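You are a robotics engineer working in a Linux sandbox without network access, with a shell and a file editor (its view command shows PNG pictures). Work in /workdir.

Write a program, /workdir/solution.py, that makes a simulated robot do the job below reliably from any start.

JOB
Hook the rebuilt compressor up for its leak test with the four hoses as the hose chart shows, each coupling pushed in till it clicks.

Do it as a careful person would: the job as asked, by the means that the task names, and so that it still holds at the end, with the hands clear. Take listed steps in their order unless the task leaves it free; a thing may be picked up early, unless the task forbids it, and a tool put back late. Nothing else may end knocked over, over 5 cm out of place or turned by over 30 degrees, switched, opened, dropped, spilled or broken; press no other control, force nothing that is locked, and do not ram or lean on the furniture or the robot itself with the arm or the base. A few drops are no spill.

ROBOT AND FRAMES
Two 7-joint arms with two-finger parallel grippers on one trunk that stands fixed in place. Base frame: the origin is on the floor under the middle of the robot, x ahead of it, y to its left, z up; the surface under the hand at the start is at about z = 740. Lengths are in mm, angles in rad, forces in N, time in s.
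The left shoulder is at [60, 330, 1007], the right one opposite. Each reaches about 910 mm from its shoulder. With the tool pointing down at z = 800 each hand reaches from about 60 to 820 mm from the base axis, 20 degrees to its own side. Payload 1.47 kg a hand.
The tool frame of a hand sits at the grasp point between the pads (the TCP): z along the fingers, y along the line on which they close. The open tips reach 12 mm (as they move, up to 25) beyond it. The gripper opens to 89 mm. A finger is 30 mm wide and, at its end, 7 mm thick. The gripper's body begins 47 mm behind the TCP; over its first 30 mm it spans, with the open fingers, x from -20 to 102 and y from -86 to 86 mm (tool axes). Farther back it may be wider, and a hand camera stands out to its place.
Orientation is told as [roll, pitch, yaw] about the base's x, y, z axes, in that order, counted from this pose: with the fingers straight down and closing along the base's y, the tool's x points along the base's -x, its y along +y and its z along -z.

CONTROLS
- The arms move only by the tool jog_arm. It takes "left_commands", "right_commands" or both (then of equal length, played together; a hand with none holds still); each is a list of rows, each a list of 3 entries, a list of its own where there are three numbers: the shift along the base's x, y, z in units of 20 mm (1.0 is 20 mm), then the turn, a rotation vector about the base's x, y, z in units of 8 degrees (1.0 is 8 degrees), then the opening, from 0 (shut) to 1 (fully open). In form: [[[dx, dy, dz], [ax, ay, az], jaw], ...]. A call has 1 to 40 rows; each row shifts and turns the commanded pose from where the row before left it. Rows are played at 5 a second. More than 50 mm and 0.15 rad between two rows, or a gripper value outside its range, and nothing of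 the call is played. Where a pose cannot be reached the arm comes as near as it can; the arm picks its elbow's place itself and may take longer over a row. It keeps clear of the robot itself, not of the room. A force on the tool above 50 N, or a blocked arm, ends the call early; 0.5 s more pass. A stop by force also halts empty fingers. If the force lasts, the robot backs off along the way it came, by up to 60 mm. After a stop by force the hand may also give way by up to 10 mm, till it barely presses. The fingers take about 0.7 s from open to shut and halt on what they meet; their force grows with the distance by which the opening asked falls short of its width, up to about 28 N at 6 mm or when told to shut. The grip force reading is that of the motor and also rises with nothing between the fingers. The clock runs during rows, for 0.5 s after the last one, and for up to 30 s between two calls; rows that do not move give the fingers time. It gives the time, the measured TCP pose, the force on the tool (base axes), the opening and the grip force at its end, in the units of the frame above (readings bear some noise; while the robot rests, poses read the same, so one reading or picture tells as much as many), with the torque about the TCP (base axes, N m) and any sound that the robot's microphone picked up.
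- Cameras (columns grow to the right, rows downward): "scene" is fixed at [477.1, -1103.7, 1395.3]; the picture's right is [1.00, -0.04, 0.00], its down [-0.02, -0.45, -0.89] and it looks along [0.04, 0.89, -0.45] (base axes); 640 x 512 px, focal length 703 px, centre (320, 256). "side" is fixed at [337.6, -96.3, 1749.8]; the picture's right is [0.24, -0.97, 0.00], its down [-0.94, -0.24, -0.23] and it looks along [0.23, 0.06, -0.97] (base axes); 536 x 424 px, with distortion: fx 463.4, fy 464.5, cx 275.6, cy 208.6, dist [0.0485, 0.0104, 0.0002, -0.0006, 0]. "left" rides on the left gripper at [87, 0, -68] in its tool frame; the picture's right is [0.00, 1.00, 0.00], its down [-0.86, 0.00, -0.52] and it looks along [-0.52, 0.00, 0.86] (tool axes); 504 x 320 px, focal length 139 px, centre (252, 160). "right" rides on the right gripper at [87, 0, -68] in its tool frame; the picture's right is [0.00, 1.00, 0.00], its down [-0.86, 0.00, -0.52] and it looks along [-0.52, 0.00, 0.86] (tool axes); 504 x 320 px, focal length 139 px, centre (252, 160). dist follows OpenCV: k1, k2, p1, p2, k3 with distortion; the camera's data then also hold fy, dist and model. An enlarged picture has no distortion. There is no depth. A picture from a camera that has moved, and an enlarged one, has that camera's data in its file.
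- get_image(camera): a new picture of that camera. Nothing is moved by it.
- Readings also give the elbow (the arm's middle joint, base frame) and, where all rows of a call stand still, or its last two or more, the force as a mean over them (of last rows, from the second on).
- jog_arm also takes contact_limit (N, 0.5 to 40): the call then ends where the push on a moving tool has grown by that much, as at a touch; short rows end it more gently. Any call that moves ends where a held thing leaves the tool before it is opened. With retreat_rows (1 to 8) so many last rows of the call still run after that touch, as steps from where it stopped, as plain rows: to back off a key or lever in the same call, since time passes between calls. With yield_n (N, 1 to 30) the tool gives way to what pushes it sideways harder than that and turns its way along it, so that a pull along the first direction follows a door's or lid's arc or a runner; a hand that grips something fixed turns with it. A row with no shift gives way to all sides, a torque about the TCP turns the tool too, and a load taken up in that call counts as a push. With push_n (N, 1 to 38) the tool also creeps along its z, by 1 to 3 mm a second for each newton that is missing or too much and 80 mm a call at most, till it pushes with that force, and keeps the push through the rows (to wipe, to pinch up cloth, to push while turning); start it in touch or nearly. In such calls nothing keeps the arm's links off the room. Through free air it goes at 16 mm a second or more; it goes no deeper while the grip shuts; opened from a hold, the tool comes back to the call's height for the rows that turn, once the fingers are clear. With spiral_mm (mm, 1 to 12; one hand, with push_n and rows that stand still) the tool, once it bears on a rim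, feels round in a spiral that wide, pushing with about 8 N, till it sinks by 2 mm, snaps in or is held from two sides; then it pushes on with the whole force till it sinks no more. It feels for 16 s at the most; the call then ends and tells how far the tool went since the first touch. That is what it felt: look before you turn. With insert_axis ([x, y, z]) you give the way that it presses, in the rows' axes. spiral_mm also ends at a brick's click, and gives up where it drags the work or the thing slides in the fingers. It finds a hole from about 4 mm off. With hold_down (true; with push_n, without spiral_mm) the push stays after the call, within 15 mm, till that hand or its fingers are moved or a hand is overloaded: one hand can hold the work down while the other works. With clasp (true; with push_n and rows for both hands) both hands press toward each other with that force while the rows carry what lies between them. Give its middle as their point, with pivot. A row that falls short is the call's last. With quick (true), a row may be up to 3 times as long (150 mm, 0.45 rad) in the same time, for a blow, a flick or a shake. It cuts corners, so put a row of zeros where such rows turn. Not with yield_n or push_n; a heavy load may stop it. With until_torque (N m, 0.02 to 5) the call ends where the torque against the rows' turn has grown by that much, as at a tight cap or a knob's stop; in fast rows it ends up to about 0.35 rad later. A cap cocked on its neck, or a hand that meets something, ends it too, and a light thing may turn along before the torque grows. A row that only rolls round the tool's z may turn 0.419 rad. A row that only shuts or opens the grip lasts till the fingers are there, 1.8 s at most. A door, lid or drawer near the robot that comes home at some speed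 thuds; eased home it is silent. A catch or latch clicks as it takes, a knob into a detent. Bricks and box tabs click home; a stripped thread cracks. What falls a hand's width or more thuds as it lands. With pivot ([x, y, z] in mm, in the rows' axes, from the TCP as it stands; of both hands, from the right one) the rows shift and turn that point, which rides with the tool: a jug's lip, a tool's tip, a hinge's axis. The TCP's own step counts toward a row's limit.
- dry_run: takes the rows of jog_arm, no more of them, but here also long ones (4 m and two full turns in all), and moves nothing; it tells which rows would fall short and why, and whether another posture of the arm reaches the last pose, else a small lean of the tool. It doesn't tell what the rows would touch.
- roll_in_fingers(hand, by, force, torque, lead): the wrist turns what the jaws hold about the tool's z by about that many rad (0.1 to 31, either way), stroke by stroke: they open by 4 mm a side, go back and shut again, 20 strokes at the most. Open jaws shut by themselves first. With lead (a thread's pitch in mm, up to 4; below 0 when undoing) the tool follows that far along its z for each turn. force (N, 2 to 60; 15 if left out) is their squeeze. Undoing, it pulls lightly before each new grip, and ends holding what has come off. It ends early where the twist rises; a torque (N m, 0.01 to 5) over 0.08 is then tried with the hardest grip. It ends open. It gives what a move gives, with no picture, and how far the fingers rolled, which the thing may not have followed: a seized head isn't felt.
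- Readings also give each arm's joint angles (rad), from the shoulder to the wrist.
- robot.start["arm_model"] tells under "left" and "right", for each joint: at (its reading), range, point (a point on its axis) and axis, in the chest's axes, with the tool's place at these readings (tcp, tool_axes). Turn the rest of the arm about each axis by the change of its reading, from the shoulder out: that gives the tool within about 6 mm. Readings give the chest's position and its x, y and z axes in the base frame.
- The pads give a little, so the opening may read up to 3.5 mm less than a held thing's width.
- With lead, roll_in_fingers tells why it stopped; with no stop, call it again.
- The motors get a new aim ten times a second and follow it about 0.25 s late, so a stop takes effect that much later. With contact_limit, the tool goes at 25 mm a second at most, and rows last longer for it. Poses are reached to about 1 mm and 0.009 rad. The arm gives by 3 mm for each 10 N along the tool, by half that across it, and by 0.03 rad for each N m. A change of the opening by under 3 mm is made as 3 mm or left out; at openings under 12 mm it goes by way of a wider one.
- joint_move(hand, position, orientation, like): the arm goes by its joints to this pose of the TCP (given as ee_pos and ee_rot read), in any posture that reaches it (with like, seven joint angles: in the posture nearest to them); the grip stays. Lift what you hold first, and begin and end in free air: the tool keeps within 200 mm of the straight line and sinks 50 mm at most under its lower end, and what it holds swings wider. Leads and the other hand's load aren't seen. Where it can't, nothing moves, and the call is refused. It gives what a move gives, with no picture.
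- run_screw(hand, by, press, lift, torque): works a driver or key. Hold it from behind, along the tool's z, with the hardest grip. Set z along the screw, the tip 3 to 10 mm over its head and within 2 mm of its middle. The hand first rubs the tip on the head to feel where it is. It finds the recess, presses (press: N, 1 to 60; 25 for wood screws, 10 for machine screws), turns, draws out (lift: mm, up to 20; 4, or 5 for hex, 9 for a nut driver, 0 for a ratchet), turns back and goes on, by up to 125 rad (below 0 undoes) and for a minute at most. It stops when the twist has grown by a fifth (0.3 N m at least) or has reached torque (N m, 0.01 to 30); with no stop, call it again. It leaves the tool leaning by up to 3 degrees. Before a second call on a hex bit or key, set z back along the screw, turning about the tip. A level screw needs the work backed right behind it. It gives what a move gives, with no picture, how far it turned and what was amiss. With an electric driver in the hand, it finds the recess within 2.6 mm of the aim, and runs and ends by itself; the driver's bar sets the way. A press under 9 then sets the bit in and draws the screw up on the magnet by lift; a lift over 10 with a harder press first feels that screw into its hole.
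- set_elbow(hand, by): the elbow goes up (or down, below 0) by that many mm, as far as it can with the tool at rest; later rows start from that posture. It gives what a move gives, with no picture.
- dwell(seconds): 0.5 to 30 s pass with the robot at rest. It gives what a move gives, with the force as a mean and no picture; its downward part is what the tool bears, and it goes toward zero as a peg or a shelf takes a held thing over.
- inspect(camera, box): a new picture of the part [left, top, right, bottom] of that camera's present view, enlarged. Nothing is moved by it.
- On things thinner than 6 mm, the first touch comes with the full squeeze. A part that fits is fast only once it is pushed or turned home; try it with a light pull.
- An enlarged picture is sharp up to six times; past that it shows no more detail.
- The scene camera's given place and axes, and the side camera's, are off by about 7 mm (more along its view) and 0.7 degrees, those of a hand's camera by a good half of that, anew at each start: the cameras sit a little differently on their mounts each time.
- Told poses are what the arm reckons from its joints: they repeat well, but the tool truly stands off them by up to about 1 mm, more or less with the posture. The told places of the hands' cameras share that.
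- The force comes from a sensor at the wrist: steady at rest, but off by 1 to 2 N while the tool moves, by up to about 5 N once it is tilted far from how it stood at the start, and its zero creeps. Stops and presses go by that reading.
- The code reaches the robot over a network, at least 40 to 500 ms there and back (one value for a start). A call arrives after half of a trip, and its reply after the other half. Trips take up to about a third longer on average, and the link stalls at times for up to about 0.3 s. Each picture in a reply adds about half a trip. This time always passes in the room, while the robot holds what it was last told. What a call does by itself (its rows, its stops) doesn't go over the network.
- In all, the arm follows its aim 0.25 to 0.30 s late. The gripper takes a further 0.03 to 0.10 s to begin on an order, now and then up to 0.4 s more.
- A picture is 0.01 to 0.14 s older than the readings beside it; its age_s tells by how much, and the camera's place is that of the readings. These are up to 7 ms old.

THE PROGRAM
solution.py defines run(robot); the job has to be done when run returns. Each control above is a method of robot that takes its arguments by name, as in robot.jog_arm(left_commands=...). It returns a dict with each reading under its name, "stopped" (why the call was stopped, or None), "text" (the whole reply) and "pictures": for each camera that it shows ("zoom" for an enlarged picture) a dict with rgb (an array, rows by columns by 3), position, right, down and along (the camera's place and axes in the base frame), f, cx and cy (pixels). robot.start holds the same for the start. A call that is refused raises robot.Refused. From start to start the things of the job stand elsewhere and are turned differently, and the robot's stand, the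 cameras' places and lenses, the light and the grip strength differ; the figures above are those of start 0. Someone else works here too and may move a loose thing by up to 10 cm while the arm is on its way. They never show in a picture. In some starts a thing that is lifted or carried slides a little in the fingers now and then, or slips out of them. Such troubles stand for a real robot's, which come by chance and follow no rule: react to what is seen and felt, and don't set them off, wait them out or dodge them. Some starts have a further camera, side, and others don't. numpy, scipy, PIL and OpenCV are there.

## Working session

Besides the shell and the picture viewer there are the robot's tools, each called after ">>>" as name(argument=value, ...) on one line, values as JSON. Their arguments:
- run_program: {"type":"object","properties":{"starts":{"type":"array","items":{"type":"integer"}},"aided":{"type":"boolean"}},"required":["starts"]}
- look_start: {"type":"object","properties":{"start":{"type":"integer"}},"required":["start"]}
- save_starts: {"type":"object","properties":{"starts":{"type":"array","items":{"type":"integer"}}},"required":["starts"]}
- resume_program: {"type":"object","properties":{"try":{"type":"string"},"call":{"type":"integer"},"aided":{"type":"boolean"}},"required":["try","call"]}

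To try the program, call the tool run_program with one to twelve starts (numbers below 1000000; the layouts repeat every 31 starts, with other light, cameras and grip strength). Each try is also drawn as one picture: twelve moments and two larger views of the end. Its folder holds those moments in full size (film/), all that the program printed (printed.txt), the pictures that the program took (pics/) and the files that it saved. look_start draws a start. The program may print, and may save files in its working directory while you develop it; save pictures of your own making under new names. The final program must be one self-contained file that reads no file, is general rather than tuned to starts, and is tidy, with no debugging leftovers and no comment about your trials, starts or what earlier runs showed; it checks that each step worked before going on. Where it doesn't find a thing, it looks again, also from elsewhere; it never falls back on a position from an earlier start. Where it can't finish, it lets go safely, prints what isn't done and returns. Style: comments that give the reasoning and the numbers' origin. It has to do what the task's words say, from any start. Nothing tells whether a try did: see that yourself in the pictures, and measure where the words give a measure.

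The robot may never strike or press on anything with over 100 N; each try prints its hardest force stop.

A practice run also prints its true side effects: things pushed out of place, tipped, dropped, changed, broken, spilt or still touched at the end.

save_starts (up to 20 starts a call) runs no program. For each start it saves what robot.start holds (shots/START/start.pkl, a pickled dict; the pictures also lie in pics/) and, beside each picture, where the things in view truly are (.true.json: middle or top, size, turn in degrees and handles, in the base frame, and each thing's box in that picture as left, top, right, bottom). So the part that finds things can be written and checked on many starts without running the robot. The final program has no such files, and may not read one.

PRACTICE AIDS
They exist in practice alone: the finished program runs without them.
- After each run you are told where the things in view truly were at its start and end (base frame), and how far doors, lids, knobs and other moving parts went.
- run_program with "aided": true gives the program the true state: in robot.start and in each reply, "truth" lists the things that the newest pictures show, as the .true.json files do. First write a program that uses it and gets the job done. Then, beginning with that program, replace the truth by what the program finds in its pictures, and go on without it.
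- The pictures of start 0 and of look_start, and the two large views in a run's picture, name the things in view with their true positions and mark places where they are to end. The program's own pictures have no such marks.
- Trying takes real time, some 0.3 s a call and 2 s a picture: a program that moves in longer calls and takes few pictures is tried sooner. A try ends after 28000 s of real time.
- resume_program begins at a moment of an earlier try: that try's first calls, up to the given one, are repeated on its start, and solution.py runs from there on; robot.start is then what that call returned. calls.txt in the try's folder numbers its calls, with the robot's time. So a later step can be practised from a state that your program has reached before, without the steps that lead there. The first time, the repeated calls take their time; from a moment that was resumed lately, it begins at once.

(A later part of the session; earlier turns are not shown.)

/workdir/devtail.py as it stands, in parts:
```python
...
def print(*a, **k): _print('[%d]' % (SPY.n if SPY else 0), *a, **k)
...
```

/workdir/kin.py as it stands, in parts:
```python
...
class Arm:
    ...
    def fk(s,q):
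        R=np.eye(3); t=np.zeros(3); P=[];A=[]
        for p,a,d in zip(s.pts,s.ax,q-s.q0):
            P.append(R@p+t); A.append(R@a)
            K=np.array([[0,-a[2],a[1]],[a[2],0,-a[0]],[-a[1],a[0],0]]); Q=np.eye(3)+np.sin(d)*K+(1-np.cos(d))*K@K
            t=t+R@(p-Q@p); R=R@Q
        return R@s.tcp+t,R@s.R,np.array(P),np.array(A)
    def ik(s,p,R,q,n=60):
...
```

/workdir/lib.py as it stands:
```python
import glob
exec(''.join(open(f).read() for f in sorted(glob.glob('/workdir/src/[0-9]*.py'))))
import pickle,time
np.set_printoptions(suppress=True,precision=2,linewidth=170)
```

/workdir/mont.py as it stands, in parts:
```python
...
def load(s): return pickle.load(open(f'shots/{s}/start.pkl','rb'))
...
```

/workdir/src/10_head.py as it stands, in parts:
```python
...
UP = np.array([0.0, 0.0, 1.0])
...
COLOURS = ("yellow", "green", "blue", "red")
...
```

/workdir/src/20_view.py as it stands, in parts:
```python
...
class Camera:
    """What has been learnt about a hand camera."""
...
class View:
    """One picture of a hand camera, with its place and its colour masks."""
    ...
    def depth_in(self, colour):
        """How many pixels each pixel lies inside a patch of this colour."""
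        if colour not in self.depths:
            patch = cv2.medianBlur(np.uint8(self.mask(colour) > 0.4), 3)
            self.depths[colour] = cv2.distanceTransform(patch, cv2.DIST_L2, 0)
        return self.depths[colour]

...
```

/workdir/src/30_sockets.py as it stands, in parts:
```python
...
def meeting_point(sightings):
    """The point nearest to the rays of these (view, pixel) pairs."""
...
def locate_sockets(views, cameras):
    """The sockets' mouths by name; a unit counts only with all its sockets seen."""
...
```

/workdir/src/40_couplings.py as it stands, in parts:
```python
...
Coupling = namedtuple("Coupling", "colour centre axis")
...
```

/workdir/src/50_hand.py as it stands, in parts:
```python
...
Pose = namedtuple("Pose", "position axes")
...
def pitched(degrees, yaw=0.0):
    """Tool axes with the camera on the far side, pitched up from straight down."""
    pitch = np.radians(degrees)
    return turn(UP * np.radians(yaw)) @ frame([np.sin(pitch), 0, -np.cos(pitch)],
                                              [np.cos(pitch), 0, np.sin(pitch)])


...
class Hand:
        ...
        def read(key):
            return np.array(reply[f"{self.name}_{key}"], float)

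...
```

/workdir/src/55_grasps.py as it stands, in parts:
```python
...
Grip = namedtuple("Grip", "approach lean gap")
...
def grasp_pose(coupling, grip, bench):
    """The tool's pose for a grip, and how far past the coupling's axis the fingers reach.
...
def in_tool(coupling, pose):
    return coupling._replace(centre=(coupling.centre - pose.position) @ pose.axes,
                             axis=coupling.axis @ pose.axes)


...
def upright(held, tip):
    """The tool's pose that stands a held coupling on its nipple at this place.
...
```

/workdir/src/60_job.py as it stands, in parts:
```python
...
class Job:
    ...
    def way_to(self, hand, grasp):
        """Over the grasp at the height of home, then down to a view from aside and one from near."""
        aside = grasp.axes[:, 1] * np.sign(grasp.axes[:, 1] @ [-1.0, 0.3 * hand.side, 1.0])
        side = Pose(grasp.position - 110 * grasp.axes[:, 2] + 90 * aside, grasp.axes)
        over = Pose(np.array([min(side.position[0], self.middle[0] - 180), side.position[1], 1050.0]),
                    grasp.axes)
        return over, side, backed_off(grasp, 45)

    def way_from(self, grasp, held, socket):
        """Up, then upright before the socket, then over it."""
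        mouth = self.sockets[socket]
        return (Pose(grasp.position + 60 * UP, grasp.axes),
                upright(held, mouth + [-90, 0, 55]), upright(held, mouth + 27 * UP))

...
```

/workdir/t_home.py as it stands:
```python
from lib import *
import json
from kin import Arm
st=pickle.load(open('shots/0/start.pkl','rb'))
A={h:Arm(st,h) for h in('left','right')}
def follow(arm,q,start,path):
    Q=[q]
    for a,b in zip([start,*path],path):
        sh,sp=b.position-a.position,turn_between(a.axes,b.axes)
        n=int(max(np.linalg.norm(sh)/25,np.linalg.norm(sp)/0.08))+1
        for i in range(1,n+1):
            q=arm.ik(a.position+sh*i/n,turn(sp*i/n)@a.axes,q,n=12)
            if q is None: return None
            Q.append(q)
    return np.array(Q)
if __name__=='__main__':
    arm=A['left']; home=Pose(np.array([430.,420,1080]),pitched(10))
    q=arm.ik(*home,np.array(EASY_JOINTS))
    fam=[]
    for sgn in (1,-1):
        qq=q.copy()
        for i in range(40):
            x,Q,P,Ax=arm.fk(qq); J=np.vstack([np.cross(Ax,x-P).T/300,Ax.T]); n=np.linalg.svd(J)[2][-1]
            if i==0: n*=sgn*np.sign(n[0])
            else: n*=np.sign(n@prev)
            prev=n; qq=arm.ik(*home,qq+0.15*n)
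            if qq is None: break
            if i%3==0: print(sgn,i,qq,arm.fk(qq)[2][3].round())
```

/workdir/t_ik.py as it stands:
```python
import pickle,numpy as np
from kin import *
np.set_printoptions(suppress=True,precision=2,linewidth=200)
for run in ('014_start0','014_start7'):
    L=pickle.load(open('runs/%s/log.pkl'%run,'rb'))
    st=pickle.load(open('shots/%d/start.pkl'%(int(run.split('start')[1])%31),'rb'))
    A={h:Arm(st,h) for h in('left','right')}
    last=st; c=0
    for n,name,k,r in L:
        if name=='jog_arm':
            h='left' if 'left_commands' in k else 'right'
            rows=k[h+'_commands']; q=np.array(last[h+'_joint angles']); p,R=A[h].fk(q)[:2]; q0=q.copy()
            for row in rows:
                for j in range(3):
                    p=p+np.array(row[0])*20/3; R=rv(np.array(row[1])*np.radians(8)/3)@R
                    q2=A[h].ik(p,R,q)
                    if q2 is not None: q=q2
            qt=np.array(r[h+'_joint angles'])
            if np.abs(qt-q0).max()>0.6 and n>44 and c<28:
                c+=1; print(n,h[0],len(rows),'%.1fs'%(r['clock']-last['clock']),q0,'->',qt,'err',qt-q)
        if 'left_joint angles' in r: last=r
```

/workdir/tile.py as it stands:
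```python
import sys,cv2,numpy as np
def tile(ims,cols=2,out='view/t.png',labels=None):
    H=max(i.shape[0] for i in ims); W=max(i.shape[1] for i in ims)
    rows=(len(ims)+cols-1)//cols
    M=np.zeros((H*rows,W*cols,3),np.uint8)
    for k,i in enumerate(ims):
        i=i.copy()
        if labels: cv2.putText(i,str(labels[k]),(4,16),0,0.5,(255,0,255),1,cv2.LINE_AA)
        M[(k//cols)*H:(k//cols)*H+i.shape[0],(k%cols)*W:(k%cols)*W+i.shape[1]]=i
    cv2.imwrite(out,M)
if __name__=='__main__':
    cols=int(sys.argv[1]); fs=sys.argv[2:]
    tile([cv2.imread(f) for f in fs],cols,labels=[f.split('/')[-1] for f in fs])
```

```bash
cd /workdir && cat > t_home2.py <<'E'
from t_home import *
import sys
S0={'INLET':(675,285,844),'N2':(675,170,811),'GAS':(675,75,792),'VAC':(675,25,792),'LOW':(675,-25,792),'HIGH':(675,-75,792),'S':(675,-276,890),'D':(675,-324,890)}
homes={'up':[-0.05,-0.49,-0.12,2.22,-0.03,1.23,-0.16],
 'o9':[0.94,-0.82,-0.8,2.17,-0.61,1.43,0.3],'o15':[1.41,-1.25,-0.83,2.11,-0.97,1.82,0.62],'o18':[1.64,-1.46,-0.74,2.08,-1.12,2.07,0.75],'o21':[1.87,-1.64,-0.6,2.06,-1.25,2.32,0.85]}
job=Job.__new__(Job)
class H: pass
rng=np.random.default_rng(0)
cases=[]
for i in range(90):
    off=np.array([rng.choice([0,50]),rng.choice([-50,0,50,100]),0.])
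    name=rng.choice(list(S0)); end=rng.choice([1,-1]) if name in('GAS','VAC','LOW','HIGH','N2') else (1 if name=='INLET' else -1)
    y=(rng.uniform(150,330) if end>0 else rng.uniform(-340,-100))+off[1]
    c=np.array([rng.uniform(420,610)+off[0],y,748]); a=np.radians(90*end+rng.uniform(-30,30))
    ax=np.array([np.cos(a),np.sin(a),0])
    cases.append((off,name,Coupling('red',c,ax)))
for hn,q0 in homes.items():
    res=[]
    for off,name,c in cases:
        job.sockets={k:np.array(v)+off for k,v in S0.items()}; job.middle=np.array([675,0,740.])+off
        grip=Grip(-UP,np.radians(15),28.); grasp,_=grasp_pose(c,grip,740); held=in_tool(c,grasp); mouth=job.sockets[name]
        out=[]
        for side in sorted((1,-1),key=lambda s:-s*(grasp.position[1]+mouth[1])):
            h=H(); h.side=side; arm=A['left' if side>0 else 'right']; home=Pose(np.array([430.,420*side,1080]),pitched(10))
            q=arm.ik(*home,np.array(q0))
            Q=follow(arm,q,home,[*job.way_to(h,grasp),grasp,*job.way_from(grasp,held,name),upright(held,mouth-12*UP)])
            if Q is None: out.append((0,0,0,0,0)); continue
            P=arm.fk(Q[-1])[2]
            out.append((P[5][2],np.abs(Q[:,5]).min(),np.minimum(Q-arm.lim[:,0],arm.lim[:,1]-Q).min(),np.abs(np.diff(Q,axis=0)).max(),min(arm.fk(q)[2][3][2] for q in Q[::3])))
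        res.append(out)
    r=np.array(res); good=(r[...,0]>830)&(r[...,2]>0.03)
    print(hn,'first good',good[:,0].mean(),'any',good.any(1).mean(),'unreach',(r[:,0,0]==0).mean(),'sing',((r[:,0,1]<0.2)&good[:,0]).mean(),'jump>0.5',((r[:,0,3]>0.5)&good[:,0]).mean(),'min elbow z',r[...,4][good].min(), 'W pct',np.percentile(r[:,0,0][good[:,0]],[0,10,50]))
    print('   bad',[(cs[1],cs[2].centre[:2].round().tolist(),rr[:,0].round().tolist(),rr[:,2].round(2).tolist()) for cs,g,rr in zip(cases,good,r) if not g.any()][:8])
E
time python3 t_home2.py
```

```text
up first good 0.5888888888888889 any 0.6666666666666666 unreach 0.23333333333333334 sing 0.5222222222222223 jump>0.5 0.044444444444444446 min elbow z 946.3865377003958 W pct [830.46 839.27 917.22]
   bad [(np.str_('HIGH'), [426.0, 404.0], [0.0, 0.0], [0.0, 0.0]), (np.str_('LOW'), [639.0, 337.0], [807.0, 0.0], [0.73, 0.0]), (np.str_('S'), [515.0, -151.0], [0.0, 0.0], [0.0, 0.0]), (np.str_('S'), [508.0, -293.0], [0.0, 0.0], [0.0, 0.0]), (np.str_('D'), [501.0, -220.0], [0.0, 0.0], [0.0, 0.0]), (np.str_('VAC'), [609.0, 207.0], [812.0, 0.0], [0.78, 0.0]), (np.str_('INLET'), [473.0, 329.0], [0.0, 0.0], [0.0, 0.0]), (np.str_('D'), [580.0, -274.0], [0.0, 0.0], [0.0, 0.0])]
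o9 first good 0.43333333333333335 any 0.6777777777777778 unreach 0.37777777777777777 sing 0.32222222222222224 jump>0.5 0.03333333333333333 min elbow z 888.5538787202365 W pct [840.08 868.2  923.28]
   bad [(np.str_('INLET'), [597.0, 172.0], [0.0, 0.0], [0.0, 0.0]), (np.str_('HIGH'), [446.0, -147.0], [806.0, 0.0], [0.65, 0.0]), (np.str_('S'), [508.0, -293.0], [0.0, 0.0], [0.0, 0.0]), (np.str_('GAS'), [596.0, -239.0], [0.0, 0.0], [0.0, 0.0]), (np.str_('N2'), [646.0, 381.0], [936.0, 0.0], [0.0, 0.0]), (np.str_('D'), [626.0, -76.0], [0.0, 0.0], [0.0, 0.0]), (np.str_('GAS'), [577.0, 374.0], [899.0, 0.0], [0.02, 0.0]), (np.str_('GAS'), [444.0, -63.0], [0.0, 829.0], [0.0, 0.1])]
o15 first good 0.4444444444444444 any 0.5 unreach 0.3888888888888889 sing 0.022222222222222223 jump>0.5 0.0 min elbow z 901.3863728230664 W pct [854.01 894.31 906.39]
   bad [(np.str_('HIGH'), [426.0, 404.0], [0.0, 0.0], [0.0, 0.0]), (np.str_('INLET'), [527.0, 197.0], [0.0, 0.0], [0.0, 0.0]), (np.str_('INLET'), [597.0, 172.0], [0.0, 0.0], [0.0, 0.0]), (np.str_('S'), [606.0, -51.0], [983.0, 0.0], [0.03, 0.0]), (np.str_('LOW'), [639.0, 337.0], [895.0, 0.0], [0.02, 0.0]), (np.str_('GAS'), [533.0, -213.0], [0.0, 0.0], [0.0, 0.0]), (np.str_('VAC'), [588.0, 291.0], [0.0, 0.0], [0.0, 0.0]), (np.str_('HIGH'), [506.0, 127.0], [0.0, 0.0], [0.0, 0.0])]
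o18 first good 0.08888888888888889 any 0.1 unreach 0.7666666666666667 sing 0.0 jump>0.5 0.0 min elbow z 907.3224375929003 W pct [894.43 897.83 918.43]
   bad [(np.str_('LOW'), [473.0, 207.0], [0.0, 0.0], [0.0, 0.0]), (np.str_('LOW'), [573.0, -65.0], [0.0, 0.0], [0.0, 0.0]), (np.str_('HIGH'), [426.0, 404.0], [0.0, 0.0], [0.0, 0.0]), (np.str_('INLET'), [527.0, 197.0], [0.0, 0.0], [0.0, 0.0]), (np.str_('INLET'), [597.0, 172.0], [0.0, 0.0], [0.0, 0.0]), (np.str_('HIGH'), [446.0, -147.0], [0.0, 0.0], [0.0, 0.0]), (np.str_('LOW'), [639.0, 337.0], [0.0, 0.0], [0.0, 0.0]), (np.str_('GAS'), [533.0, -213.0], [0.0, 0.0], [0.0, 0.0])]
o21 first good 0.022222222222222223 any 0.05555555555555555 unreach 0.9444444444444444 sing 0.0 jump>0.5 0.0 min elbow z 1001.3861774469118 W pct [921.08 921.87 925.01]
   bad [(np.str_('LOW'), [473.0, 207.0], [0.0, 0.0], [0.0, 0.0]), (np.str_('LOW'), [573.0, -65.0], [0.0, 0.0], [0.0, 0.0]), (np.str_('HIGH'), [426.0, 404.0], [0.0, 0.0], [0.0, 0.0]), (np.str_('INLET'), [527.0, 197.0], [0.0, 0.0], [0.0, 0.0]), (np.str_('INLET'), [597.0, 172.0], [0.0, 0.0], [0.0, 0.0]), (np.str_('S'), [606.0, -51.0], [0.0, 0.0], [0.0, 0.0]), (np.str_('HIGH'), [446.0, -147.0], [0.0, 0.0], [0.0, 0.0]), (np.str_('LOW'), [639.0, 337.0], [0.0, 0.0], [0.0, 0.0])]
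real	0m28.709s
user	0m28.876s
sys	0m0.028s
```

```bash
cd /workdir && python3 - <<'E'
s=open('t_home2.py').read()
s=s.replace("job=Job.__new__","homes={k+'+':[v[0]-np.pi,-v[1],v[2]+np.pi,*v[3:]] for k,v in homes.items() if k!='up'}\njob=Job.__new__")
open('t_home3.py','w').write(s)
E
time python3 t_home3.py
```

```text
o9+ first good 0.6 any 0.7777777777777778 unreach 0.2777777777777778 sing 0.36666666666666664 jump>0.5 0.022222222222222223 min elbow z 888.49911580778 W pct [840.08 871.4  926.91]
   bad [(np.str_('INLET'), [597.0, 172.0], [0.0, 0.0], [0.0, 0.0]), (np.str_('HIGH'), [446.0, -147.0], [806.0, 0.0], [0.43, 0.0]), (np.str_('S'), [508.0, -293.0], [0.0, 0.0], [0.0, 0.0]), (np.str_('LOW'), [458.0, -129.0], [810.0, 0.0], [0.01, 0.0]), (np.str_('N2'), [646.0, 381.0], [936.0, 0.0], [0.0, 0.0]), (np.str_('D'), [626.0, -76.0], [0.0, 0.0], [0.0, 0.0]), (np.str_('GAS'), [577.0, 374.0], [899.0, 0.0], [0.02, 0.0]), (np.str_('GAS'), [444.0, -63.0], [0.0, 829.0], [0.0, 0.07])]
o15+ first good 0.5888888888888889 any 0.6444444444444445 unreach 0.3 sing 0.022222222222222223 jump>0.5 0.0 min elbow z 893.6363577534001 W pct [854.03 894.64 908.13]
   bad [(np.str_('HIGH'), [426.0, 404.0], [0.0, 0.0], [0.0, 0.0]), (np.str_('INLET'), [597.0, 172.0], [0.0, 0.0], [0.0, 0.0]), (np.str_('LOW'), [639.0, 337.0], [895.0, 0.0], [0.02, 0.0]), (np.str_('VAC'), [588.0, 291.0], [0.0, 0.0], [0.0, 0.0]), (np.str_('N2'), [646.0, 381.0], [0.0, 0.0], [0.0, 0.0]), (np.str_('INLET'), [652.0, 277.0], [0.0, 0.0], [0.0, 0.0]), (np.str_('VAC'), [609.0, 207.0], [896.0, 0.0], [0.02, 0.0]), (np.str_('INLET'), [473.0, 329.0], [0.0, 0.0], [0.0, 0.0])]
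o18+ first good 0.15555555555555556 any 0.25555555555555554 unreach 0.7111111111111111 sing 0.0 jump>0.5 0.0 min elbow z 907.3321950248393 W pct [893.51 895.89 935.92]
   bad [(np.str_('LOW'), [573.0, -65.0], [0.0, 0.0], [0.0, 0.0]), (np.str_('HIGH'), [426.0, 404.0], [0.0, 0.0], [0.0, 0.0]), (np.str_('INLET'), [527.0, 197.0], [0.0, 952.0], [0.0, 0.01]), (np.str_('INLET'), [597.0, 172.0], [0.0, 0.0], [0.0, 0.0]), (np.str_('HIGH'), [446.0, -147.0], [0.0, 0.0], [0.0, 0.0]), (np.str_('LOW'), [639.0, 337.0], [0.0, 0.0], [0.0, 0.0]), (np.str_('VAC'), [588.0, 291.0], [0.0, 0.0], [0.0, 0.0]), (np.str_('S'), [515.0, -151.0], [940.0, 0.0], [0.0, 0.0])]
o21+ first good 0.044444444444444446 any 0.15555555555555556 unreach 0.9111111111111111 sing 0.0 jump>0.5 0.0 min elbow z 930.5840633443921 W pct [921.08 921.59 925.85]
   bad [(np.str_('LOW'), [573.0, -65.0], [0.0, 0.0], [0.0, 0.0]), (np.str_('HIGH'), [426.0, 404.0], [0.0, 0.0], [0.0, 0.0]), (np.str_('INLET'), [527.0, 197.0], [0.0, 0.0], [0.0, 0.0]), (np.str_('INLET'), [597.0, 172.0], [0.0, 0.0], [0.0, 0.0]), (np.str_('S'), [606.0, -51.0], [0.0, 0.0], [0.0, 0.0]), (np.str_('HIGH'), [446.0, -147.0], [0.0, 0.0], [0.0, 0.0]), (np.str_('LOW'), [639.0, 337.0], [0.0, 0.0], [0.0, 0.0]), (np.str_('VAC'), [588.0, 291.0], [0.0, 0.0], [0.0, 0.0])]
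real	0m25.586s
user	0m25.736s
sys	0m0.048s
```

```bash
cd /workdir && cat > t_home4.py <<'E'
from t_home import *
import sys
exec(open('t_home2.py').read().split("for hn,q0")[0].split('\n',2)[2])
arm=A['left']
# families of insertion postures
for name,off in (('VAC',0),('INLET',50),('N2',100),('HIGH',-50)):
    c=Coupling('red',np.array([500,200,748.]),np.array([0,1.,0])); grasp,_=grasp_pose(c,Grip(-UP,np.radians(15),28.),740); held=in_tool(c,grasp)
    P=upright(held,np.array(S0[name])+[0,off,-12.])
    out=[]
    for i in range(300):
        q=arm.ik(*P,rng.uniform(arm.lim[:,0],arm.lim[:,1]))
        if q is not None and q[1]>0:
            X=arm.fk(q)[2]
            if X[3][2]>930: out.append(np.r_[q,X[3],X[5][2]])
    out=np.array(out); out=out[np.lexsort((out[:,8],out[:,5]>0))]
    print(name,off); print(out[::max(1,len(out)//16)])
E
python3 t_home4.py
```

```text
VAC 0
[[   1.62    1.54   -1.15    2.02    0.39   -0.43    1.2    94.13   34.74  994.67  852.68]
 [   1.64    1.64   -1.31    1.59   -3.05   -0.03   -1.58   89.73   35.86  973.84  879.65]
 [   1.64    1.64   -1.31    1.59   -3.05   -0.03   -1.58   89.73   35.86  973.84  879.65]
 [   1.65    1.67   -1.3     1.59    3.05   -0.03   -1.36   86.86   36.98  963.13  864.25]
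 [   1.52    1.4    -0.97    1.95    0.75   -0.5     0.72  116.91   38.66 1026.08  823.97]
 [   1.18    1.14   -0.51    1.82    0.96   -0.8     0.09  192.04   76.08 1087.81  806.17]
 [   0.91    1.06   -0.17    1.77    0.91   -0.99   -0.16  240.46  114.55 1104.16  806.82]
 [   0.64    1.07    0.16    1.72    0.82   -1.15   -0.37  280.73  154.85 1101.97  810.8 ]
 [   0.44    1.13    0.43    1.69    0.71   -1.27   -0.54  308.95  189.   1088.    816.44]
 [   0.13    1.38    0.92    1.63    0.44   -1.46   -0.92  345.3   249.64 1030.95  835.1 ]
 [   0.03    1.56    1.15    1.61    0.26   -1.52   -1.15  351.25  272.47  989.5   849.08]
 [   1.69    1.76   -1.29    1.63    2.68    0.     -0.89   77.54   41.24  937.54  833.31]
 [   1.46    1.07   -1.      1.81   -2.18    0.35   -2.99  132.9    65.34 1121.46  951.82]
 [   1.42    1.02   -0.94    1.83   -2.18    0.4    -3.05  140.84   73.57 1134.14  952.34]
 [   1.42    1.02   -0.94    1.83   -2.18    0.4    -3.05  140.84   73.57 1134.14  952.34]
 [   1.25    0.85   -0.71    1.87   -2.2     0.57    3.05  170.66  106.86 1169.49  952.33]
 [   1.25    0.85   -0.71    1.87   -2.2     0.57    3.05  170.66  106.86 1169.5   952.33]
 [  -0.      0.83    0.71    1.98   -2.52    1.19    2.45  303.61  297.02 1174.33  935.6 ]
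 [  -0.21    1.01    0.94    2.01   -2.64    1.31    2.28  326.87  344.36 1137.44  927.14]
 [  -0.49    1.52    1.27    2.04   -2.99    1.49    1.85  342.43  423.34 1004.89  899.44]
 [  -0.51    1.62    1.3     2.05   -3.05    1.5     1.78  338.87  429.93  979.83  894.11]]
INLET 50
[[   1.05    1.66   -1.38    2.32   -0.06   -1.28    1.56  250.51  104.27  972.42  930.78]
 [   1.07    1.81   -1.47    2.32   -0.06   -1.29    1.75  242.16  107.24  931.8   943.97]
 [   1.07    1.81   -1.47    2.32   -0.06   -1.29    1.75  242.03  107.35  931.16  944.18]
 [   0.97    1.38   -1.22    2.33   -0.06   -1.27    1.24  265.    117.82 1044.17  907.31]
 [   0.93    1.29   -1.15    2.33   -0.06   -1.26    1.13  269.41  127.44 1066.48  899.97]
 [   0.86    1.16   -1.04    2.33   -0.06   -1.26    0.95  276.09  148.52 1100.74  888.66]
 [   0.75    1.01   -0.89    2.34   -0.05   -1.25    0.75  282.44  179.16 1134.21  877.56]
 [   0.72    0.99   -0.86    2.34   -0.05   -1.25    0.71  283.46  185.47 1139.65  875.74]
 [   0.68    0.94   -0.8     2.34   -0.05   -1.24    0.65  285.18  197.59 1149.04  872.61]
 [   0.67    0.94   -0.79    2.34   -0.05   -1.24    0.64  285.29  198.44 1149.65  872.41]
 [   0.57    0.87   -0.67    2.34   -0.04   -1.24    0.52  287.92  221.69 1164.29  867.51]
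 [   0.52    0.84   -0.61    2.34   -0.04   -1.24    0.46  289.01  233.97 1170.56  865.42]
 [   0.45    0.81   -0.53    2.34   -0.04   -1.24    0.39  290.04  248.3  1176.79  863.35]
 [   0.35    0.77   -0.41    2.34   -0.03   -1.23    0.29  291.14  268.54 1183.69  861.01]
 [   0.3     0.76   -0.36    2.34   -0.03   -1.23    0.25  291.48  277.03 1185.99  860.24]
 [   0.09    0.72   -0.12    2.34   -0.02   -1.23    0.08  292.15  315.19 1192.26  858.15]
 [   0.06    0.72   -0.09    2.34   -0.02   -1.23    0.06  292.15  320.2  1192.59  858.02]
 [  -0.47    0.8     0.52    2.34    0.01   -1.23   -0.38  287.57  417.12 1177.55  863.12]
 [  -0.57    0.85    0.63    2.34    0.01   -1.23   -0.48  285.39  437.77 1168.44  866.2 ]
 [  -0.69    0.93    0.78    2.34    0.02   -1.23   -0.62  281.67  465.11 1152.24  871.66]
 [  -0.69    0.93    0.78    2.34    0.02   -1.23   -0.62  281.64  465.3  1152.11  871.7 ]
 [  -0.69    0.93    0.79    2.34    0.02   -1.23   -0.63  281.43  466.57 1151.25  872.01]
 [  -0.7     0.94    0.79    2.34    0.02   -1.23   -0.64  281.21  468.01 1150.21  872.34]
 [  -0.81    1.04    0.93    2.34    0.03   -1.23   -0.8   276.15  495.13 1127.48  879.99]
 [  -0.92    1.21    1.09    2.34    0.04   -1.24   -1.02  267.6   527.15 1087.99  893.21]
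 [  -0.99    1.34    1.19    2.34    0.05   -1.25   -1.2   260.42  544.84 1054.09  904.5 ]
 [  -1.03    1.47    1.28    2.34    0.05   -1.25   -1.36  253.33  555.84 1020.21  915.72]]
N2 100
[[   1.22    1.64   -1.27    2.32    0.05   -1.11    1.51  206.96   73.94  971.04  893.66]
 [   1.05    1.28   -1.02    2.31    0.13   -1.14    1.03  241.17  101.03 1063.42  860.14]
 [   0.9     1.1    -0.82    2.3     0.16   -1.17    0.74  262.23  136.96 1108.29  844.22]
 [   0.67    0.94   -0.55    2.29    0.18   -1.21    0.45  282.94  187.78 1142.96  832.19]
 [   0.57    0.9    -0.44    2.29    0.18   -1.22    0.34  289.92  209.41 1151.95  829.13]
 [   0.32    0.84   -0.16    2.27    0.18   -1.26    0.12  302.69  257.9  1162.95  825.37]
 [   0.02    0.85    0.17    2.26    0.17   -1.29   -0.14  313.36  315.29 1162.    825.6 ]
 [  -0.25    0.92    0.48    2.25    0.15   -1.32   -0.39  319.26  371.53 1146.65  830.5 ]
 [  -0.41    1.01    0.67    2.25    0.13   -1.34   -0.57  320.33  407.65 1128.09  836.43]
 [  -0.47    1.06    0.74    2.24    0.12   -1.35   -0.65  319.98  422.83 1117.74  839.75]
 [  -0.6     1.18    0.9     2.24    0.09   -1.37   -0.83  317.14  455.   1089.07  848.94]
 [  -0.87    1.74    1.33    2.23   -0.03   -1.38   -1.53  284.36  515.74  946.11  895.42]
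 [   1.25    0.87   -1.05    2.26   -2.98    0.76   -2.46  179.95  116.72 1176.01  955.06]
 [   0.91    0.58   -0.74    2.27   -2.96    0.82   -2.83  206.74  199.9  1230.56  968.17]
 [   0.84    0.55   -0.67    2.28   -2.96    0.83   -2.88  209.78  212.27 1235.35  969.16]
 [  -0.17    0.45    0.31    2.3    -2.97    0.91    2.94  231.49  343.86 1249.61  970.08]
 [  -0.76    0.66    0.87    2.31   -3.01    0.97    2.59  235.8   443.29 1218.54  960.78]
 [  -1.02    0.92    1.09    2.32   -3.05    1.      2.3   229.93  516.34 1164.88  946.93]]
HIGH -50
[[   1.65    1.64   -1.31    1.6     0.11    0.02    1.55   88.8    35.97  972.06  877.39]
 [   1.65    1.66   -1.31    1.6     0.18    0.02    1.49   88.03   36.32  968.63  873.53]
 [   1.55    1.4    -1.2     1.51   -0.95    0.14    2.35  114.15   39.02 1036.6   930.85]
 [   1.67    1.78   -1.35    1.54    0.73    0.09    1.07   83.16   42.43  934.3   843.76]
 [   1.39    1.16   -0.86    1.46   -1.46    0.4     2.55  150.7    60.08 1092.85  940.16]
 [   1.3     1.08   -0.71    1.46   -1.59    0.5     2.56  166.85   71.92 1109.11  940.44]
 [   1.04    0.96   -0.29    1.47   -1.84    0.74    2.52  209.42  106.86 1134.73  938.69]
 [   0.85    0.93   -0.03    1.48   -1.97    0.88    2.47  236.46  131.22 1140.31  936.47]
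 [   0.77    0.93    0.08    1.49   -2.03    0.93    2.44  247.31  141.44 1140.35  935.36]
 [   0.59    0.96    0.33    1.51   -2.15    1.06    2.38  272.69  166.5  1135.25  932.17]
 [   0.57    0.96    0.37    1.51   -2.17    1.07    2.37  276.18  170.09 1133.94  931.65]
 [   0.45    1.01    0.54    1.52   -2.26    1.16    2.31  293.68  188.7  1124.67  928.68]
 [   0.4     1.03    0.6     1.53   -2.29    1.19    2.29  299.87  195.59 1120.19  927.45]
 [   0.33    1.08    0.71    1.54   -2.36    1.25    2.24  311.18  208.68 1110.    924.87]
 [   0.28    1.12    0.78    1.55   -2.41    1.28    2.21  317.99  216.98 1102.32  923.04]
 [   0.03    1.47    1.21    1.59   -2.79    1.49    1.92  351.3   271.   1017.1   904.35]
 [  -0.04    1.74    1.42    1.6    -3.05    1.55    1.71  349.04  288.81  950.28  889.39]
 [  -0.04    1.74    1.42    1.6    -3.05    1.55    1.71  349.04  288.81  950.28  889.39]]
```

```bash
cd /workdir
python3 - <<'E'
import pickle
from tile import tile
P=[];N=[]
for run in ('014_start0','014_start7','014_start29'):
    L=pickle.load(open('runs/%s/log.pkl'%run,'rb'))
    pics=[(n,p) for n,name,k,r in L if n<47 for p in r.get('pictures',{}).values()]
    for i in (6,13):
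        n,p=pics[i]; P.append(p['rgb'][...,::-1].copy()); N.append('%s %d'%(run,n)); print(p['rgb'].shape,p['f'],p['position'])
tile(P,2,labels=N)
E
```

```text
(320, 504, 3) 249.6 [ 519.1   48.9 1021.5]
(320, 504, 3) 249.6 [ 519.9  -10.1 1021.7]
(320, 504, 3) 249.6 [ 520.5   50.9 1020.6]
(320, 504, 3) 249.6 [ 520.3   -9.2 1021.8]
(320, 504, 3) 249.6 [ 519.7   50.4 1020.5]
(320, 504, 3) 249.6 [ 520.1  -11.1 1021.6]
```

View /workdir/view/t.png

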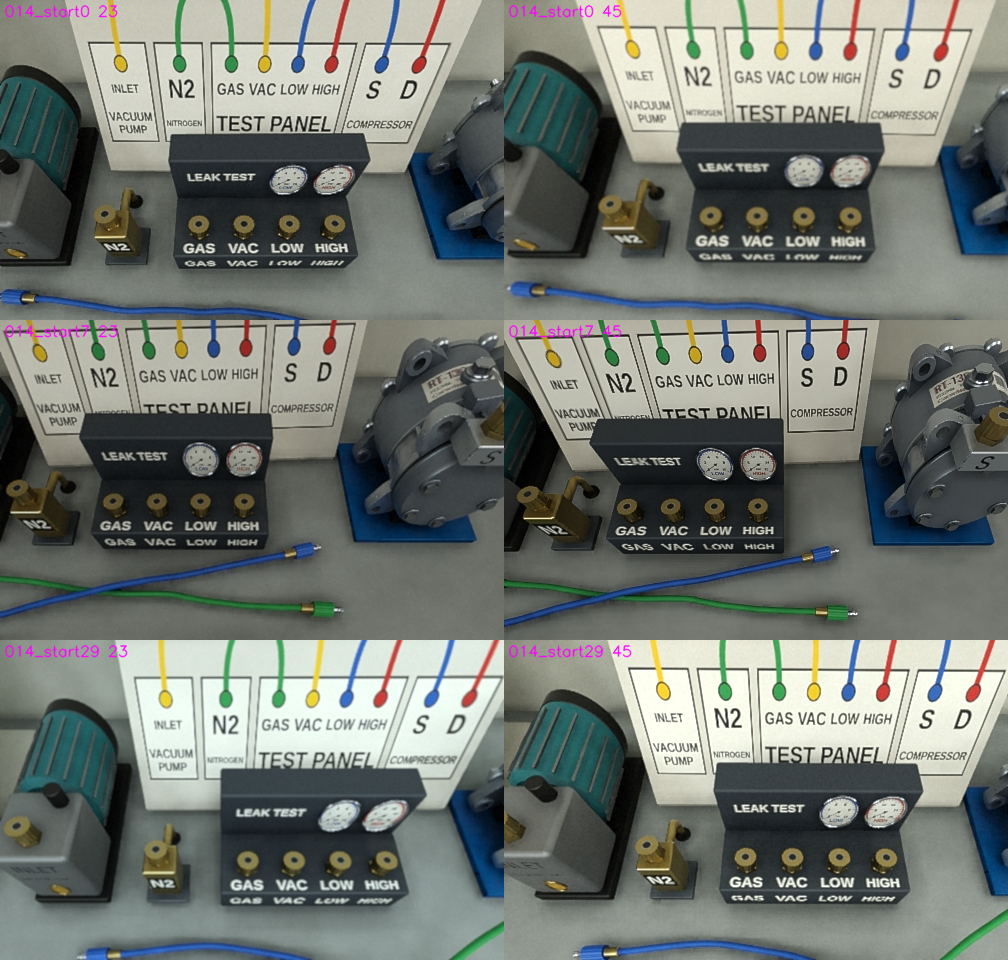

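```bash
cd /workdir && cat > t_chart.py <<'E'
from lib import *
for run in ('014_start0','014_start1','014_start7','014_start29'):
    L=pickle.load(open('runs/%s/log.pkl'%run,'rb'))
    cams={'left':Camera(),'right':Camera()}
    V=[View(p,cams[k['camera']]) for n,name,k,r in L if n<47 for p in r.get('pictures',{}).values()]
    S=locate_sockets(V,list(cams.values())); mid=(S['VAC']+S['LOW'])/2; mid[2]=740
    D=[]
    for v in (V[6],V[13]):
        d=[]
        for c in COLOURS:
            dep=v.depth_in(c); pk=np.argwhere((dep==ndimage.maximum_filter(dep,15))&(dep>2))
            pk=[(p[1],p[0],round(float(dep[p[0],p[1]]),1),c) for p in pk if p[0]<75 and p[0]>5]
            print(c,[tuple(map(float,p[:3])) for p in pk]) if run=='014_start0' else 0
            pk=sorted(pk,key=lambda p:-p[2]); o=[]
            for p in pk:
                if all(abs(p[0]-q[0])>15 for q in o): o.append(p)
            d+=o[:2]
        D.append(sorted(d))
    print(run,[ (meeting_point([(V[6],np.array(a[:2],float)),(V[13],np.array(b[:2],float))])-mid).round().tolist() for a,b in zip(*D)])
E
python3 t_chart.py
```

```text
yellow [(111.0, 8.0, 2.2), (111.0, 9.0, 2.2), (116.0, 41.0, 2.2), (116.0, 42.0, 2.2), (266.0, 42.0, 2.2), (266.0, 43.0, 2.2), (120.0, 63.0, 5.4), (264.0, 64.0, 5.8)]
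green [(180.0, 6.0, 2.8), (227.0, 8.0, 2.2), (227.0, 9.0, 2.2), (228.0, 12.0, 2.2), (228.0, 13.0, 2.2), (229.0, 17.0, 2.2), (178.0, 18.0, 2.2), (229.0, 18.0, 2.2), (230.0, 25.0, 2.2), (178.0, 42.0, 2.2), (231.0, 42.0, 2.8), (178.0, 43.0, 2.2), (231.0, 43.0, 2.8), (179.0, 63.0, 5.8), (231.0, 63.0, 5.8), (231.0, 64.0, 5.8)]
blue [(309.0, 8.0, 2.2), (308.0, 11.0, 2.2), (308.0, 12.0, 2.2), (307.0, 15.0, 2.2), (306.0, 19.0, 2.2), (305.0, 22.0, 2.2), (305.0, 23.0, 2.2), (393.0, 23.0, 2.2), (304.0, 27.0, 2.2), (392.0, 27.0, 2.2), (392.0, 28.0, 2.2), (391.0, 32.0, 2.2), (389.0, 39.0, 2.2), (301.0, 43.0, 2.8), (388.0, 43.0, 2.2), (298.0, 63.0, 5.7), (381.0, 65.0, 5.4)]
red [(344.0, 8.0, 2.2), (344.0, 9.0, 2.2), (439.0, 9.0, 2.2), (439.0, 10.0, 2.2), (343.0, 12.0, 2.2), (438.0, 12.0, 2.2), (438.0, 13.0, 2.2), (342.0, 15.0, 2.2), (437.0, 15.0, 2.2), (342.0, 16.0, 2.2), (437.0, 16.0, 2.2), (436.0, 18.0, 2.2), (341.0, 20.0, 2.2), (435.0, 21.0, 2.2), (340.0, 24.0, 2.2), (434.0, 24.0, 2.2), (339.0, 28.0, 2.2), (432.0, 30.0, 2.2), (338.0, 32.0, 2.2), (431.0, 32.0, 2.2), (338.0, 33.0, 2.2), (430.0, 35.0, 2.2), (337.0, 37.0, 2.2), (428.0, 40.0, 2.2), (336.0, 42.0, 2.2), (335.0, 43.0, 2.2), (336.0, 43.0, 2.2), (427.0, 43.0, 2.2), (335.0, 44.0, 2.2), (426.0, 44.0, 2.2), (427.0, 44.0, 2.2), (426.0, 45.0, 2.2), (331.0, 64.0, 5.4), (419.0, 64.0, 5.4)]
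yellow [(122.0, 26.0, 2.2), (128.0, 48.0, 5.0), (129.0, 50.0, 5.0), (277.0, 51.0, 5.4)]
green [(188.0, 47.0, 5.0), (188.0, 48.0, 5.0), (242.0, 48.0, 5.0), (189.0, 49.0, 5.0), (242.0, 49.0, 5.0), (189.0, 50.0, 5.0), (242.0, 50.0, 5.0), (243.0, 50.0, 5.0), (190.0, 51.0, 5.0), (242.0, 51.0, 5.0), (243.0, 51.0, 5.0), (190.0, 52.0, 5.0), (243.0, 52.0, 5.0)]
blue [(313.0, 28.0, 2.8), (403.0, 29.0, 2.2), (403.0, 30.0, 2.2), (311.0, 51.0, 5.4), (398.0, 51.0, 5.4), (311.0, 52.0, 5.4)]
red [(444.0, 28.0, 2.2), (349.0, 29.0, 2.8), (444.0, 29.0, 2.2), (443.0, 30.0, 2.2), (346.0, 50.0, 5.4), (346.0, 51.0, 5.4), (436.0, 53.0, 5.4)]
014_start0 [[177.0, 163.0, 104.0], [171.0, 95.0, 108.0], [172.0, 38.0, 107.0], [179.0, -0.0, 101.0], [174.0, -37.0, 105.0], [176.0, -76.0, 104.0], [176.0, -133.0, 103.0], [177.0, -176.0, 102.0]]
014_start1 [[178.0, 166.0, 107.0], [175.0, 98.0, 109.0], [179.0, 40.0, 106.0], [177.0, 3.0, 107.0], [177.0, -34.0, 107.0], [176.0, -71.0, 107.0], [180.0, -129.0, 107.0], [175.0, -168.0, 109.0]]
014_start7 [[162.0, 161.0, 108.0], [166.0, 95.0, 106.0], [168.0, 36.0, 107.0], [167.0, -2.0, 107.0], [169.0, -39.0, 108.0], [160.0, -77.0, 114.0], [158.0, -130.0, 114.0], [165.0, -171.0, 112.0]]
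014_start29 [[177.0, 166.0, 104.0], [178.0, 99.0, 103.0], [173.0, 39.0, 106.0], [174.0, 1.0, 105.0], [171.0, -35.0, 106.0], [169.0, -71.0, 107.0], [170.0, -128.0, 106.0], [177.0, -174.0, 103.0]]
```

```bash
cd /workdir && grep -v "^\[.*\]    \(green\|red\|blue\|yellow\)" runs/014_start29/printed.txt | cut -c1-260 | sed -n 1,200p | grep -v "loose" | head -90
```

```text
[46] {'INLET': [676.0, 234.8, 844.6], 'GAS': [675.8, 24.8, 792.4], 'VAC': [675.8, -25.2, 792.5], 'LOW': [675.7, -75.3, 792.5], 'HIGH': [675.7, -125.3, 792.6], 'S': [675.7, -326.4, 891.0], 'D': [675.7, -374.4, 890.8], 'N2': [675.9, 119.9, 811.6]}
[46] =====
[68] pick right VAC 66 Grip(approach=array([-0.  , -0.02, -1.  ]), lean=np.float64(0.2617993877991494), gap=28.0) [-0.01 -1.11  0.26] [-0.2  -0.98 -0.01] [0.06 0.12]
[71] width 16.3 [ 0.   0.3 -0.1] [-0.91  1.09  0.4 ]
[74] held [-7.04  0.   23.48] [-0.97  0.    0.25] seen [-5.87  0.49 23.78] [-0.98 -0.01  0.19] [0.34] hole [-0.14 -0.13  0.  ]
[90]    #90 jog_arm ['heard: snap']
[90] push 24.2/-0 22.0/4 21.3/7 20.6/10 17.5/9 17.5/14 17.4/16 17.1/20 17.0/23 17.0/27 16.9/29 16.8/33 15.3/34 10.1/30 [-1.2  0.1 29.8] True
[91] eased [ 0.07 -0.04 10.  ] [14.5  6.5  4.2]
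[95] =====
[117] pick left INLET 4 Grip(approach=array([ 0.46, -0.22, -0.86]), lean=np.float64(0.2617993877991494), gap=28.0) [-1.57  0.05  0.07] [-0.36  0.84 -0.39] [0.08 0.06]
[120] width 17.3 [-0.1  0.   0.6] [-0.5   0.14 -0.98]
[123] held [-6.23 -0.   19.52] [-0.96  0.    0.26] seen [-6.1   0.66 19.35] [-0.97 -0.    0.24] [0.37] hole [-0.95 -0.03  0.  ]
[136]    #136 jog_arm ['heard: snap']
[136] push 24.8/0 22.7/2 21.7/6 21.0/8 18.2/10 17.9/12 17.1/17 16.7/19 16.3/23 16.3/27 12.1/24 [-0.9 -0.1 24.4] True
[137] eased [-0.38 -0.05 11.91] [ 8.  -1.   4.2]
[141] =====
[163] pick right N2 63 Grip(approach=array([ 0.79,  0.6 , -0.15]), lean=np.float64(0.6108652381980153), gap=22.0) [-0.2   0.01  0.15] [-0.58  0.63 -0.52] [0.07 0.17]
[165]    #165 jog_arm ["stopped in row 5 (right hand): the force on the tool changed by as much as was asked; the commanded pose now lies on the row's line, as far along as t"]
[165] width 21.8 [0.5 1.2 4.1] [ 1.   -7.14  4.81]
[170] =====
[192] pick right N2 89 Grip(approach=array([-0.17, -0.74, -0.66]), lean=np.float64(0.2617993877991494), gap=22.0) [-0.51  0.06  1.3 ] [-0.6   0.62 -0.51] [0.09 0.07]
[194] width 22.1 [1.3 3.3 5.6] [1.88 3.   3.9 ]
[199] =====
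[221] pick right HIGH 94 Grip(approach=array([-0.  , -0.04, -1.  ]), lean=np.float64(0.2617993877991494), gap=28.0) [-1.33  0.11 -0.33] [0.   1.   0.02] [0.06 0.07]
[224] width 16.3 [-0.3  1.3  0.8] [ 0.24 -0.38 -0.03]
[227] held [-6.37  0.   23.11] [-0.96 -0.    0.26] seen [-6.02  0.4  24.09] [-0.97 -0.01  0.23] [0.4] hole [-0.23 -0.01  0.  ]
[241]    #241 jog_arm ['heard: snap']
[241] push 23.8/-0 23.0/3 20.4/5 17.9/6 17.7/9 17.2/13 17.0/15 16.8/18 16.7/24 16.7/27 16.6/29 10.7/24 [-1.   0.5 24.3] True
[242] eased [ 0.16  0.27 10.65] [11.   4.8  3.2]
[246] =====
[268] pick right D 4 Grip(approach=array([ 0.44,  0.32, -0.84]), lean=np.float64(0.2617993877991494), gap=28.0) [0.55 0.47 1.04] [-0.24 -0.86 -0.46] [0.06 0.06]
[271] width 17.3 [0.4 0.4 0.7] [-0.56 -0.55 -0.87]
[274] held [-5.94  0.   19.69] [-0.97 -0.    0.26] seen [-4.69  0.7  22.55] [-0.97 -0.03  0.25] [0.47] hole [-0.   -0.14  0.  ]
[288]    #288 jog_arm ['heard: snap']
[288] push 23.5/0 22.4/2 21.1/6 20.7/8 17.7/9 17.4/12 17.1/15 16.4/19 16.0/22 15.6/26 15.2/29 11.1/27 [ 0.2  0.1 27.4] True
[290] eased [ 0.49  0.17 10.92] [4.6 1.5 2.5]
[294] =====
[316] pick right N2 106 Grip(approach=array([ 0.54, -0.03, -0.84]), lean=np.float64(0.2617993877991494), gap=28.0) [-0.47 -0.16  0.09] [-0.64  0.62 -0.45] [0.06 0.07]
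[319] width 16.3 [0.9 0.3 0.7] [-0.63  0.74 -0.22]
[322] held [-5.85  0.   20.18] [-0.97  0.    0.26] seen [-2.84  0.77 26.46] [-0.95 -0.01  0.31] [0.28] hole [-0.56 -0.29  0.  ]
[335]    #335 jog_arm ['heard: snap']
[335] push 25.6/3 23.5/5 22.6/7 19.6/7 19.5/9 19.2/13 18.9/14 18.3/17 17.8/19 17.4/22 12.6/20 [-1.  -0.7 19.5] True
[338] eased [-0.73 -0.37 12.45] [4.7 4.2 2.6]
[342] =====
[364] pick right GAS 148 Grip(approach=array([ 0.93,  0.16, -0.32]), lean=np.float64(0.2617993877991494), gap=28.0) [-0.36  0.43  1.53] [-0.16 -0.62 -0.77] [0.06 0.07]
[367] width 17.3 [-0.3 -2.   2.9] [-0.27 -1.41  0.26]
[370] held [-5.88 -0.   20.62] [-0.96  0.    0.26] seen [-6.52  1.06 20.45] [-0.97  0.01  0.26] [0.25] hole [-0.25 -0.13  0.  ]
[385]    #385 jog_arm ['heard: snap']
[385] push 24.3/1 22.8/3 22.5/6 22.0/8 18.7/9 18.6/12 18.0/15 17.7/18 17.3/21 17.0/24 16.9/26 16.3/28 10.7/25 [ 3.   0.  25.4] True
[388] eased [-0.55 -0.37 10.79] [3.4 1.6 3.5]
[392] =====
[414] pick left LOW 207 Grip(approach=array([ 0.  ,  0.03, -1.  ]), lean=np.float64(0.2617993877991494), gap=28.0) [-0.51  0.1   0.11] [0.05 1.   0.02] [0.07 0.09]
[416]    #416 jog_arm ["stopped in row 3 (left hand): the force on the tool changed by as much as was asked; the commanded pose now lies on the row's line, as far along as th"]
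[416] width 27.5 [-2.2 -0.9  0.6] [-0.59 -9.21 24.88]
[421] =====
[443] pick left LOW 233 Grip(approach=array([ 0.  ,  0.04, -1.  ]), lean=np.float64(0.2617993877991494), gap=28.0) [-0.3   0.63 -0.62] [0.05 1.   0.03] [0.07 0.1 ]
[445]    #445 jog_arm ["stopped in row 4 (left hand): the force on the tool changed by as much as was asked; the commanded pose now lies on the row's line, as far along as th"]
[445] width 27.5 [-3.6  0.1  1.8] [-0.59 -9.07 25.42]
[450] =====
[472] pick left LOW 256 Grip(approach=array([-0.  , -0.02, -1.  ]), lean=np.float64(0.2617993877991494), gap=28.0) [-0.6  -0.26  0.44] [0.05 1.   0.02] [0.07 0.08]
[474]    #474 jog_arm ["stopped in row 4 (left hand): the force on the tool changed by as much as was asked; the commanded pose now lies on the row's line, as far along as th"]
[474] width 27.5 [-2.8  0.8  1. ] [-0.46 -7.86 23.57]
[479] =====
[499]    #499 jog_arm ['stopped in row 3 (right hand): the force on the tool passed its limit at 50 N (the readings are from after the stop); the commanded pose is now the me']
[501] pick right S 263 Grip(approach=array([ 0.01, -0.03, -1.  ]), lean=np.float64(0.2617993877991494), gap=28.0) [0.74 0.42 0.38] [ 0.16 -0.99  0.03] [0.08 0.1 ]
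[502]    #502 jog_arm ['stopped in row 1 (right hand): the force on the tool passed its limit at 50 N (the readings are from after the stop); the commanded pose is now the me']
[503]    #503 jog_arm ["stopped in row 3 (right hand): the force on the tool changed by as much as was asked; the commanded pose now lies on the row's line, as far along as t"]
[503] width 28.2 [-1.3  0.5  0.5] [-13.18  12.49  48.62]
[508] =====
[530] pick left LOW 282 Grip(approach=array([ 0.  ,  0.02, -1.  ]), lean=np.float64(0.2617993877991494), gap=28.0) [-0.55  0.31 -0.38] [0.05 1.   0.02] [0.08 0.09]
[532]    #532 jog_arm ["stopped in row 4 (left hand): the force on the tool changed by as much as was asked; the commanded pose now lies on the row's line, as far along as th"]
[532] width 27.5 [-2.2 -1.   1.7] [-1.11 -8.37 24.65]
[537] =====
[557]    #557 jog_arm ['stopped in row 3 (right hand): the force on the tool passed its limit at 99 N (the readings are from after the stop); the commanded pose is now the me']
[559] pick right S 290 Grip(approach=array([ 0.  , -0.01, -1.  ]), lean=np.float64(0.2617993877991494), gap=28.0) [0.35 1.26 1.49] [ 0.16 -0.99  0.02] [0.07 0.11]
[560]    #560 jog_arm ['stopped in row 1 (right hand): the force on the tool passed its limit at 66 N (the readings are from after the stop); the commanded pose is now the me']
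[561]    #561 jog_arm ["stopped in row 3 (right hand): the force on the tool changed by as much as was asked; the commanded pose now lies on the row's line, as far along as t"]
[561] width 28.2 [-2.3  1.2  0.7] [-9.39 13.03 45.87]
[566] RESULT 6 ['LOW', 'S']
```

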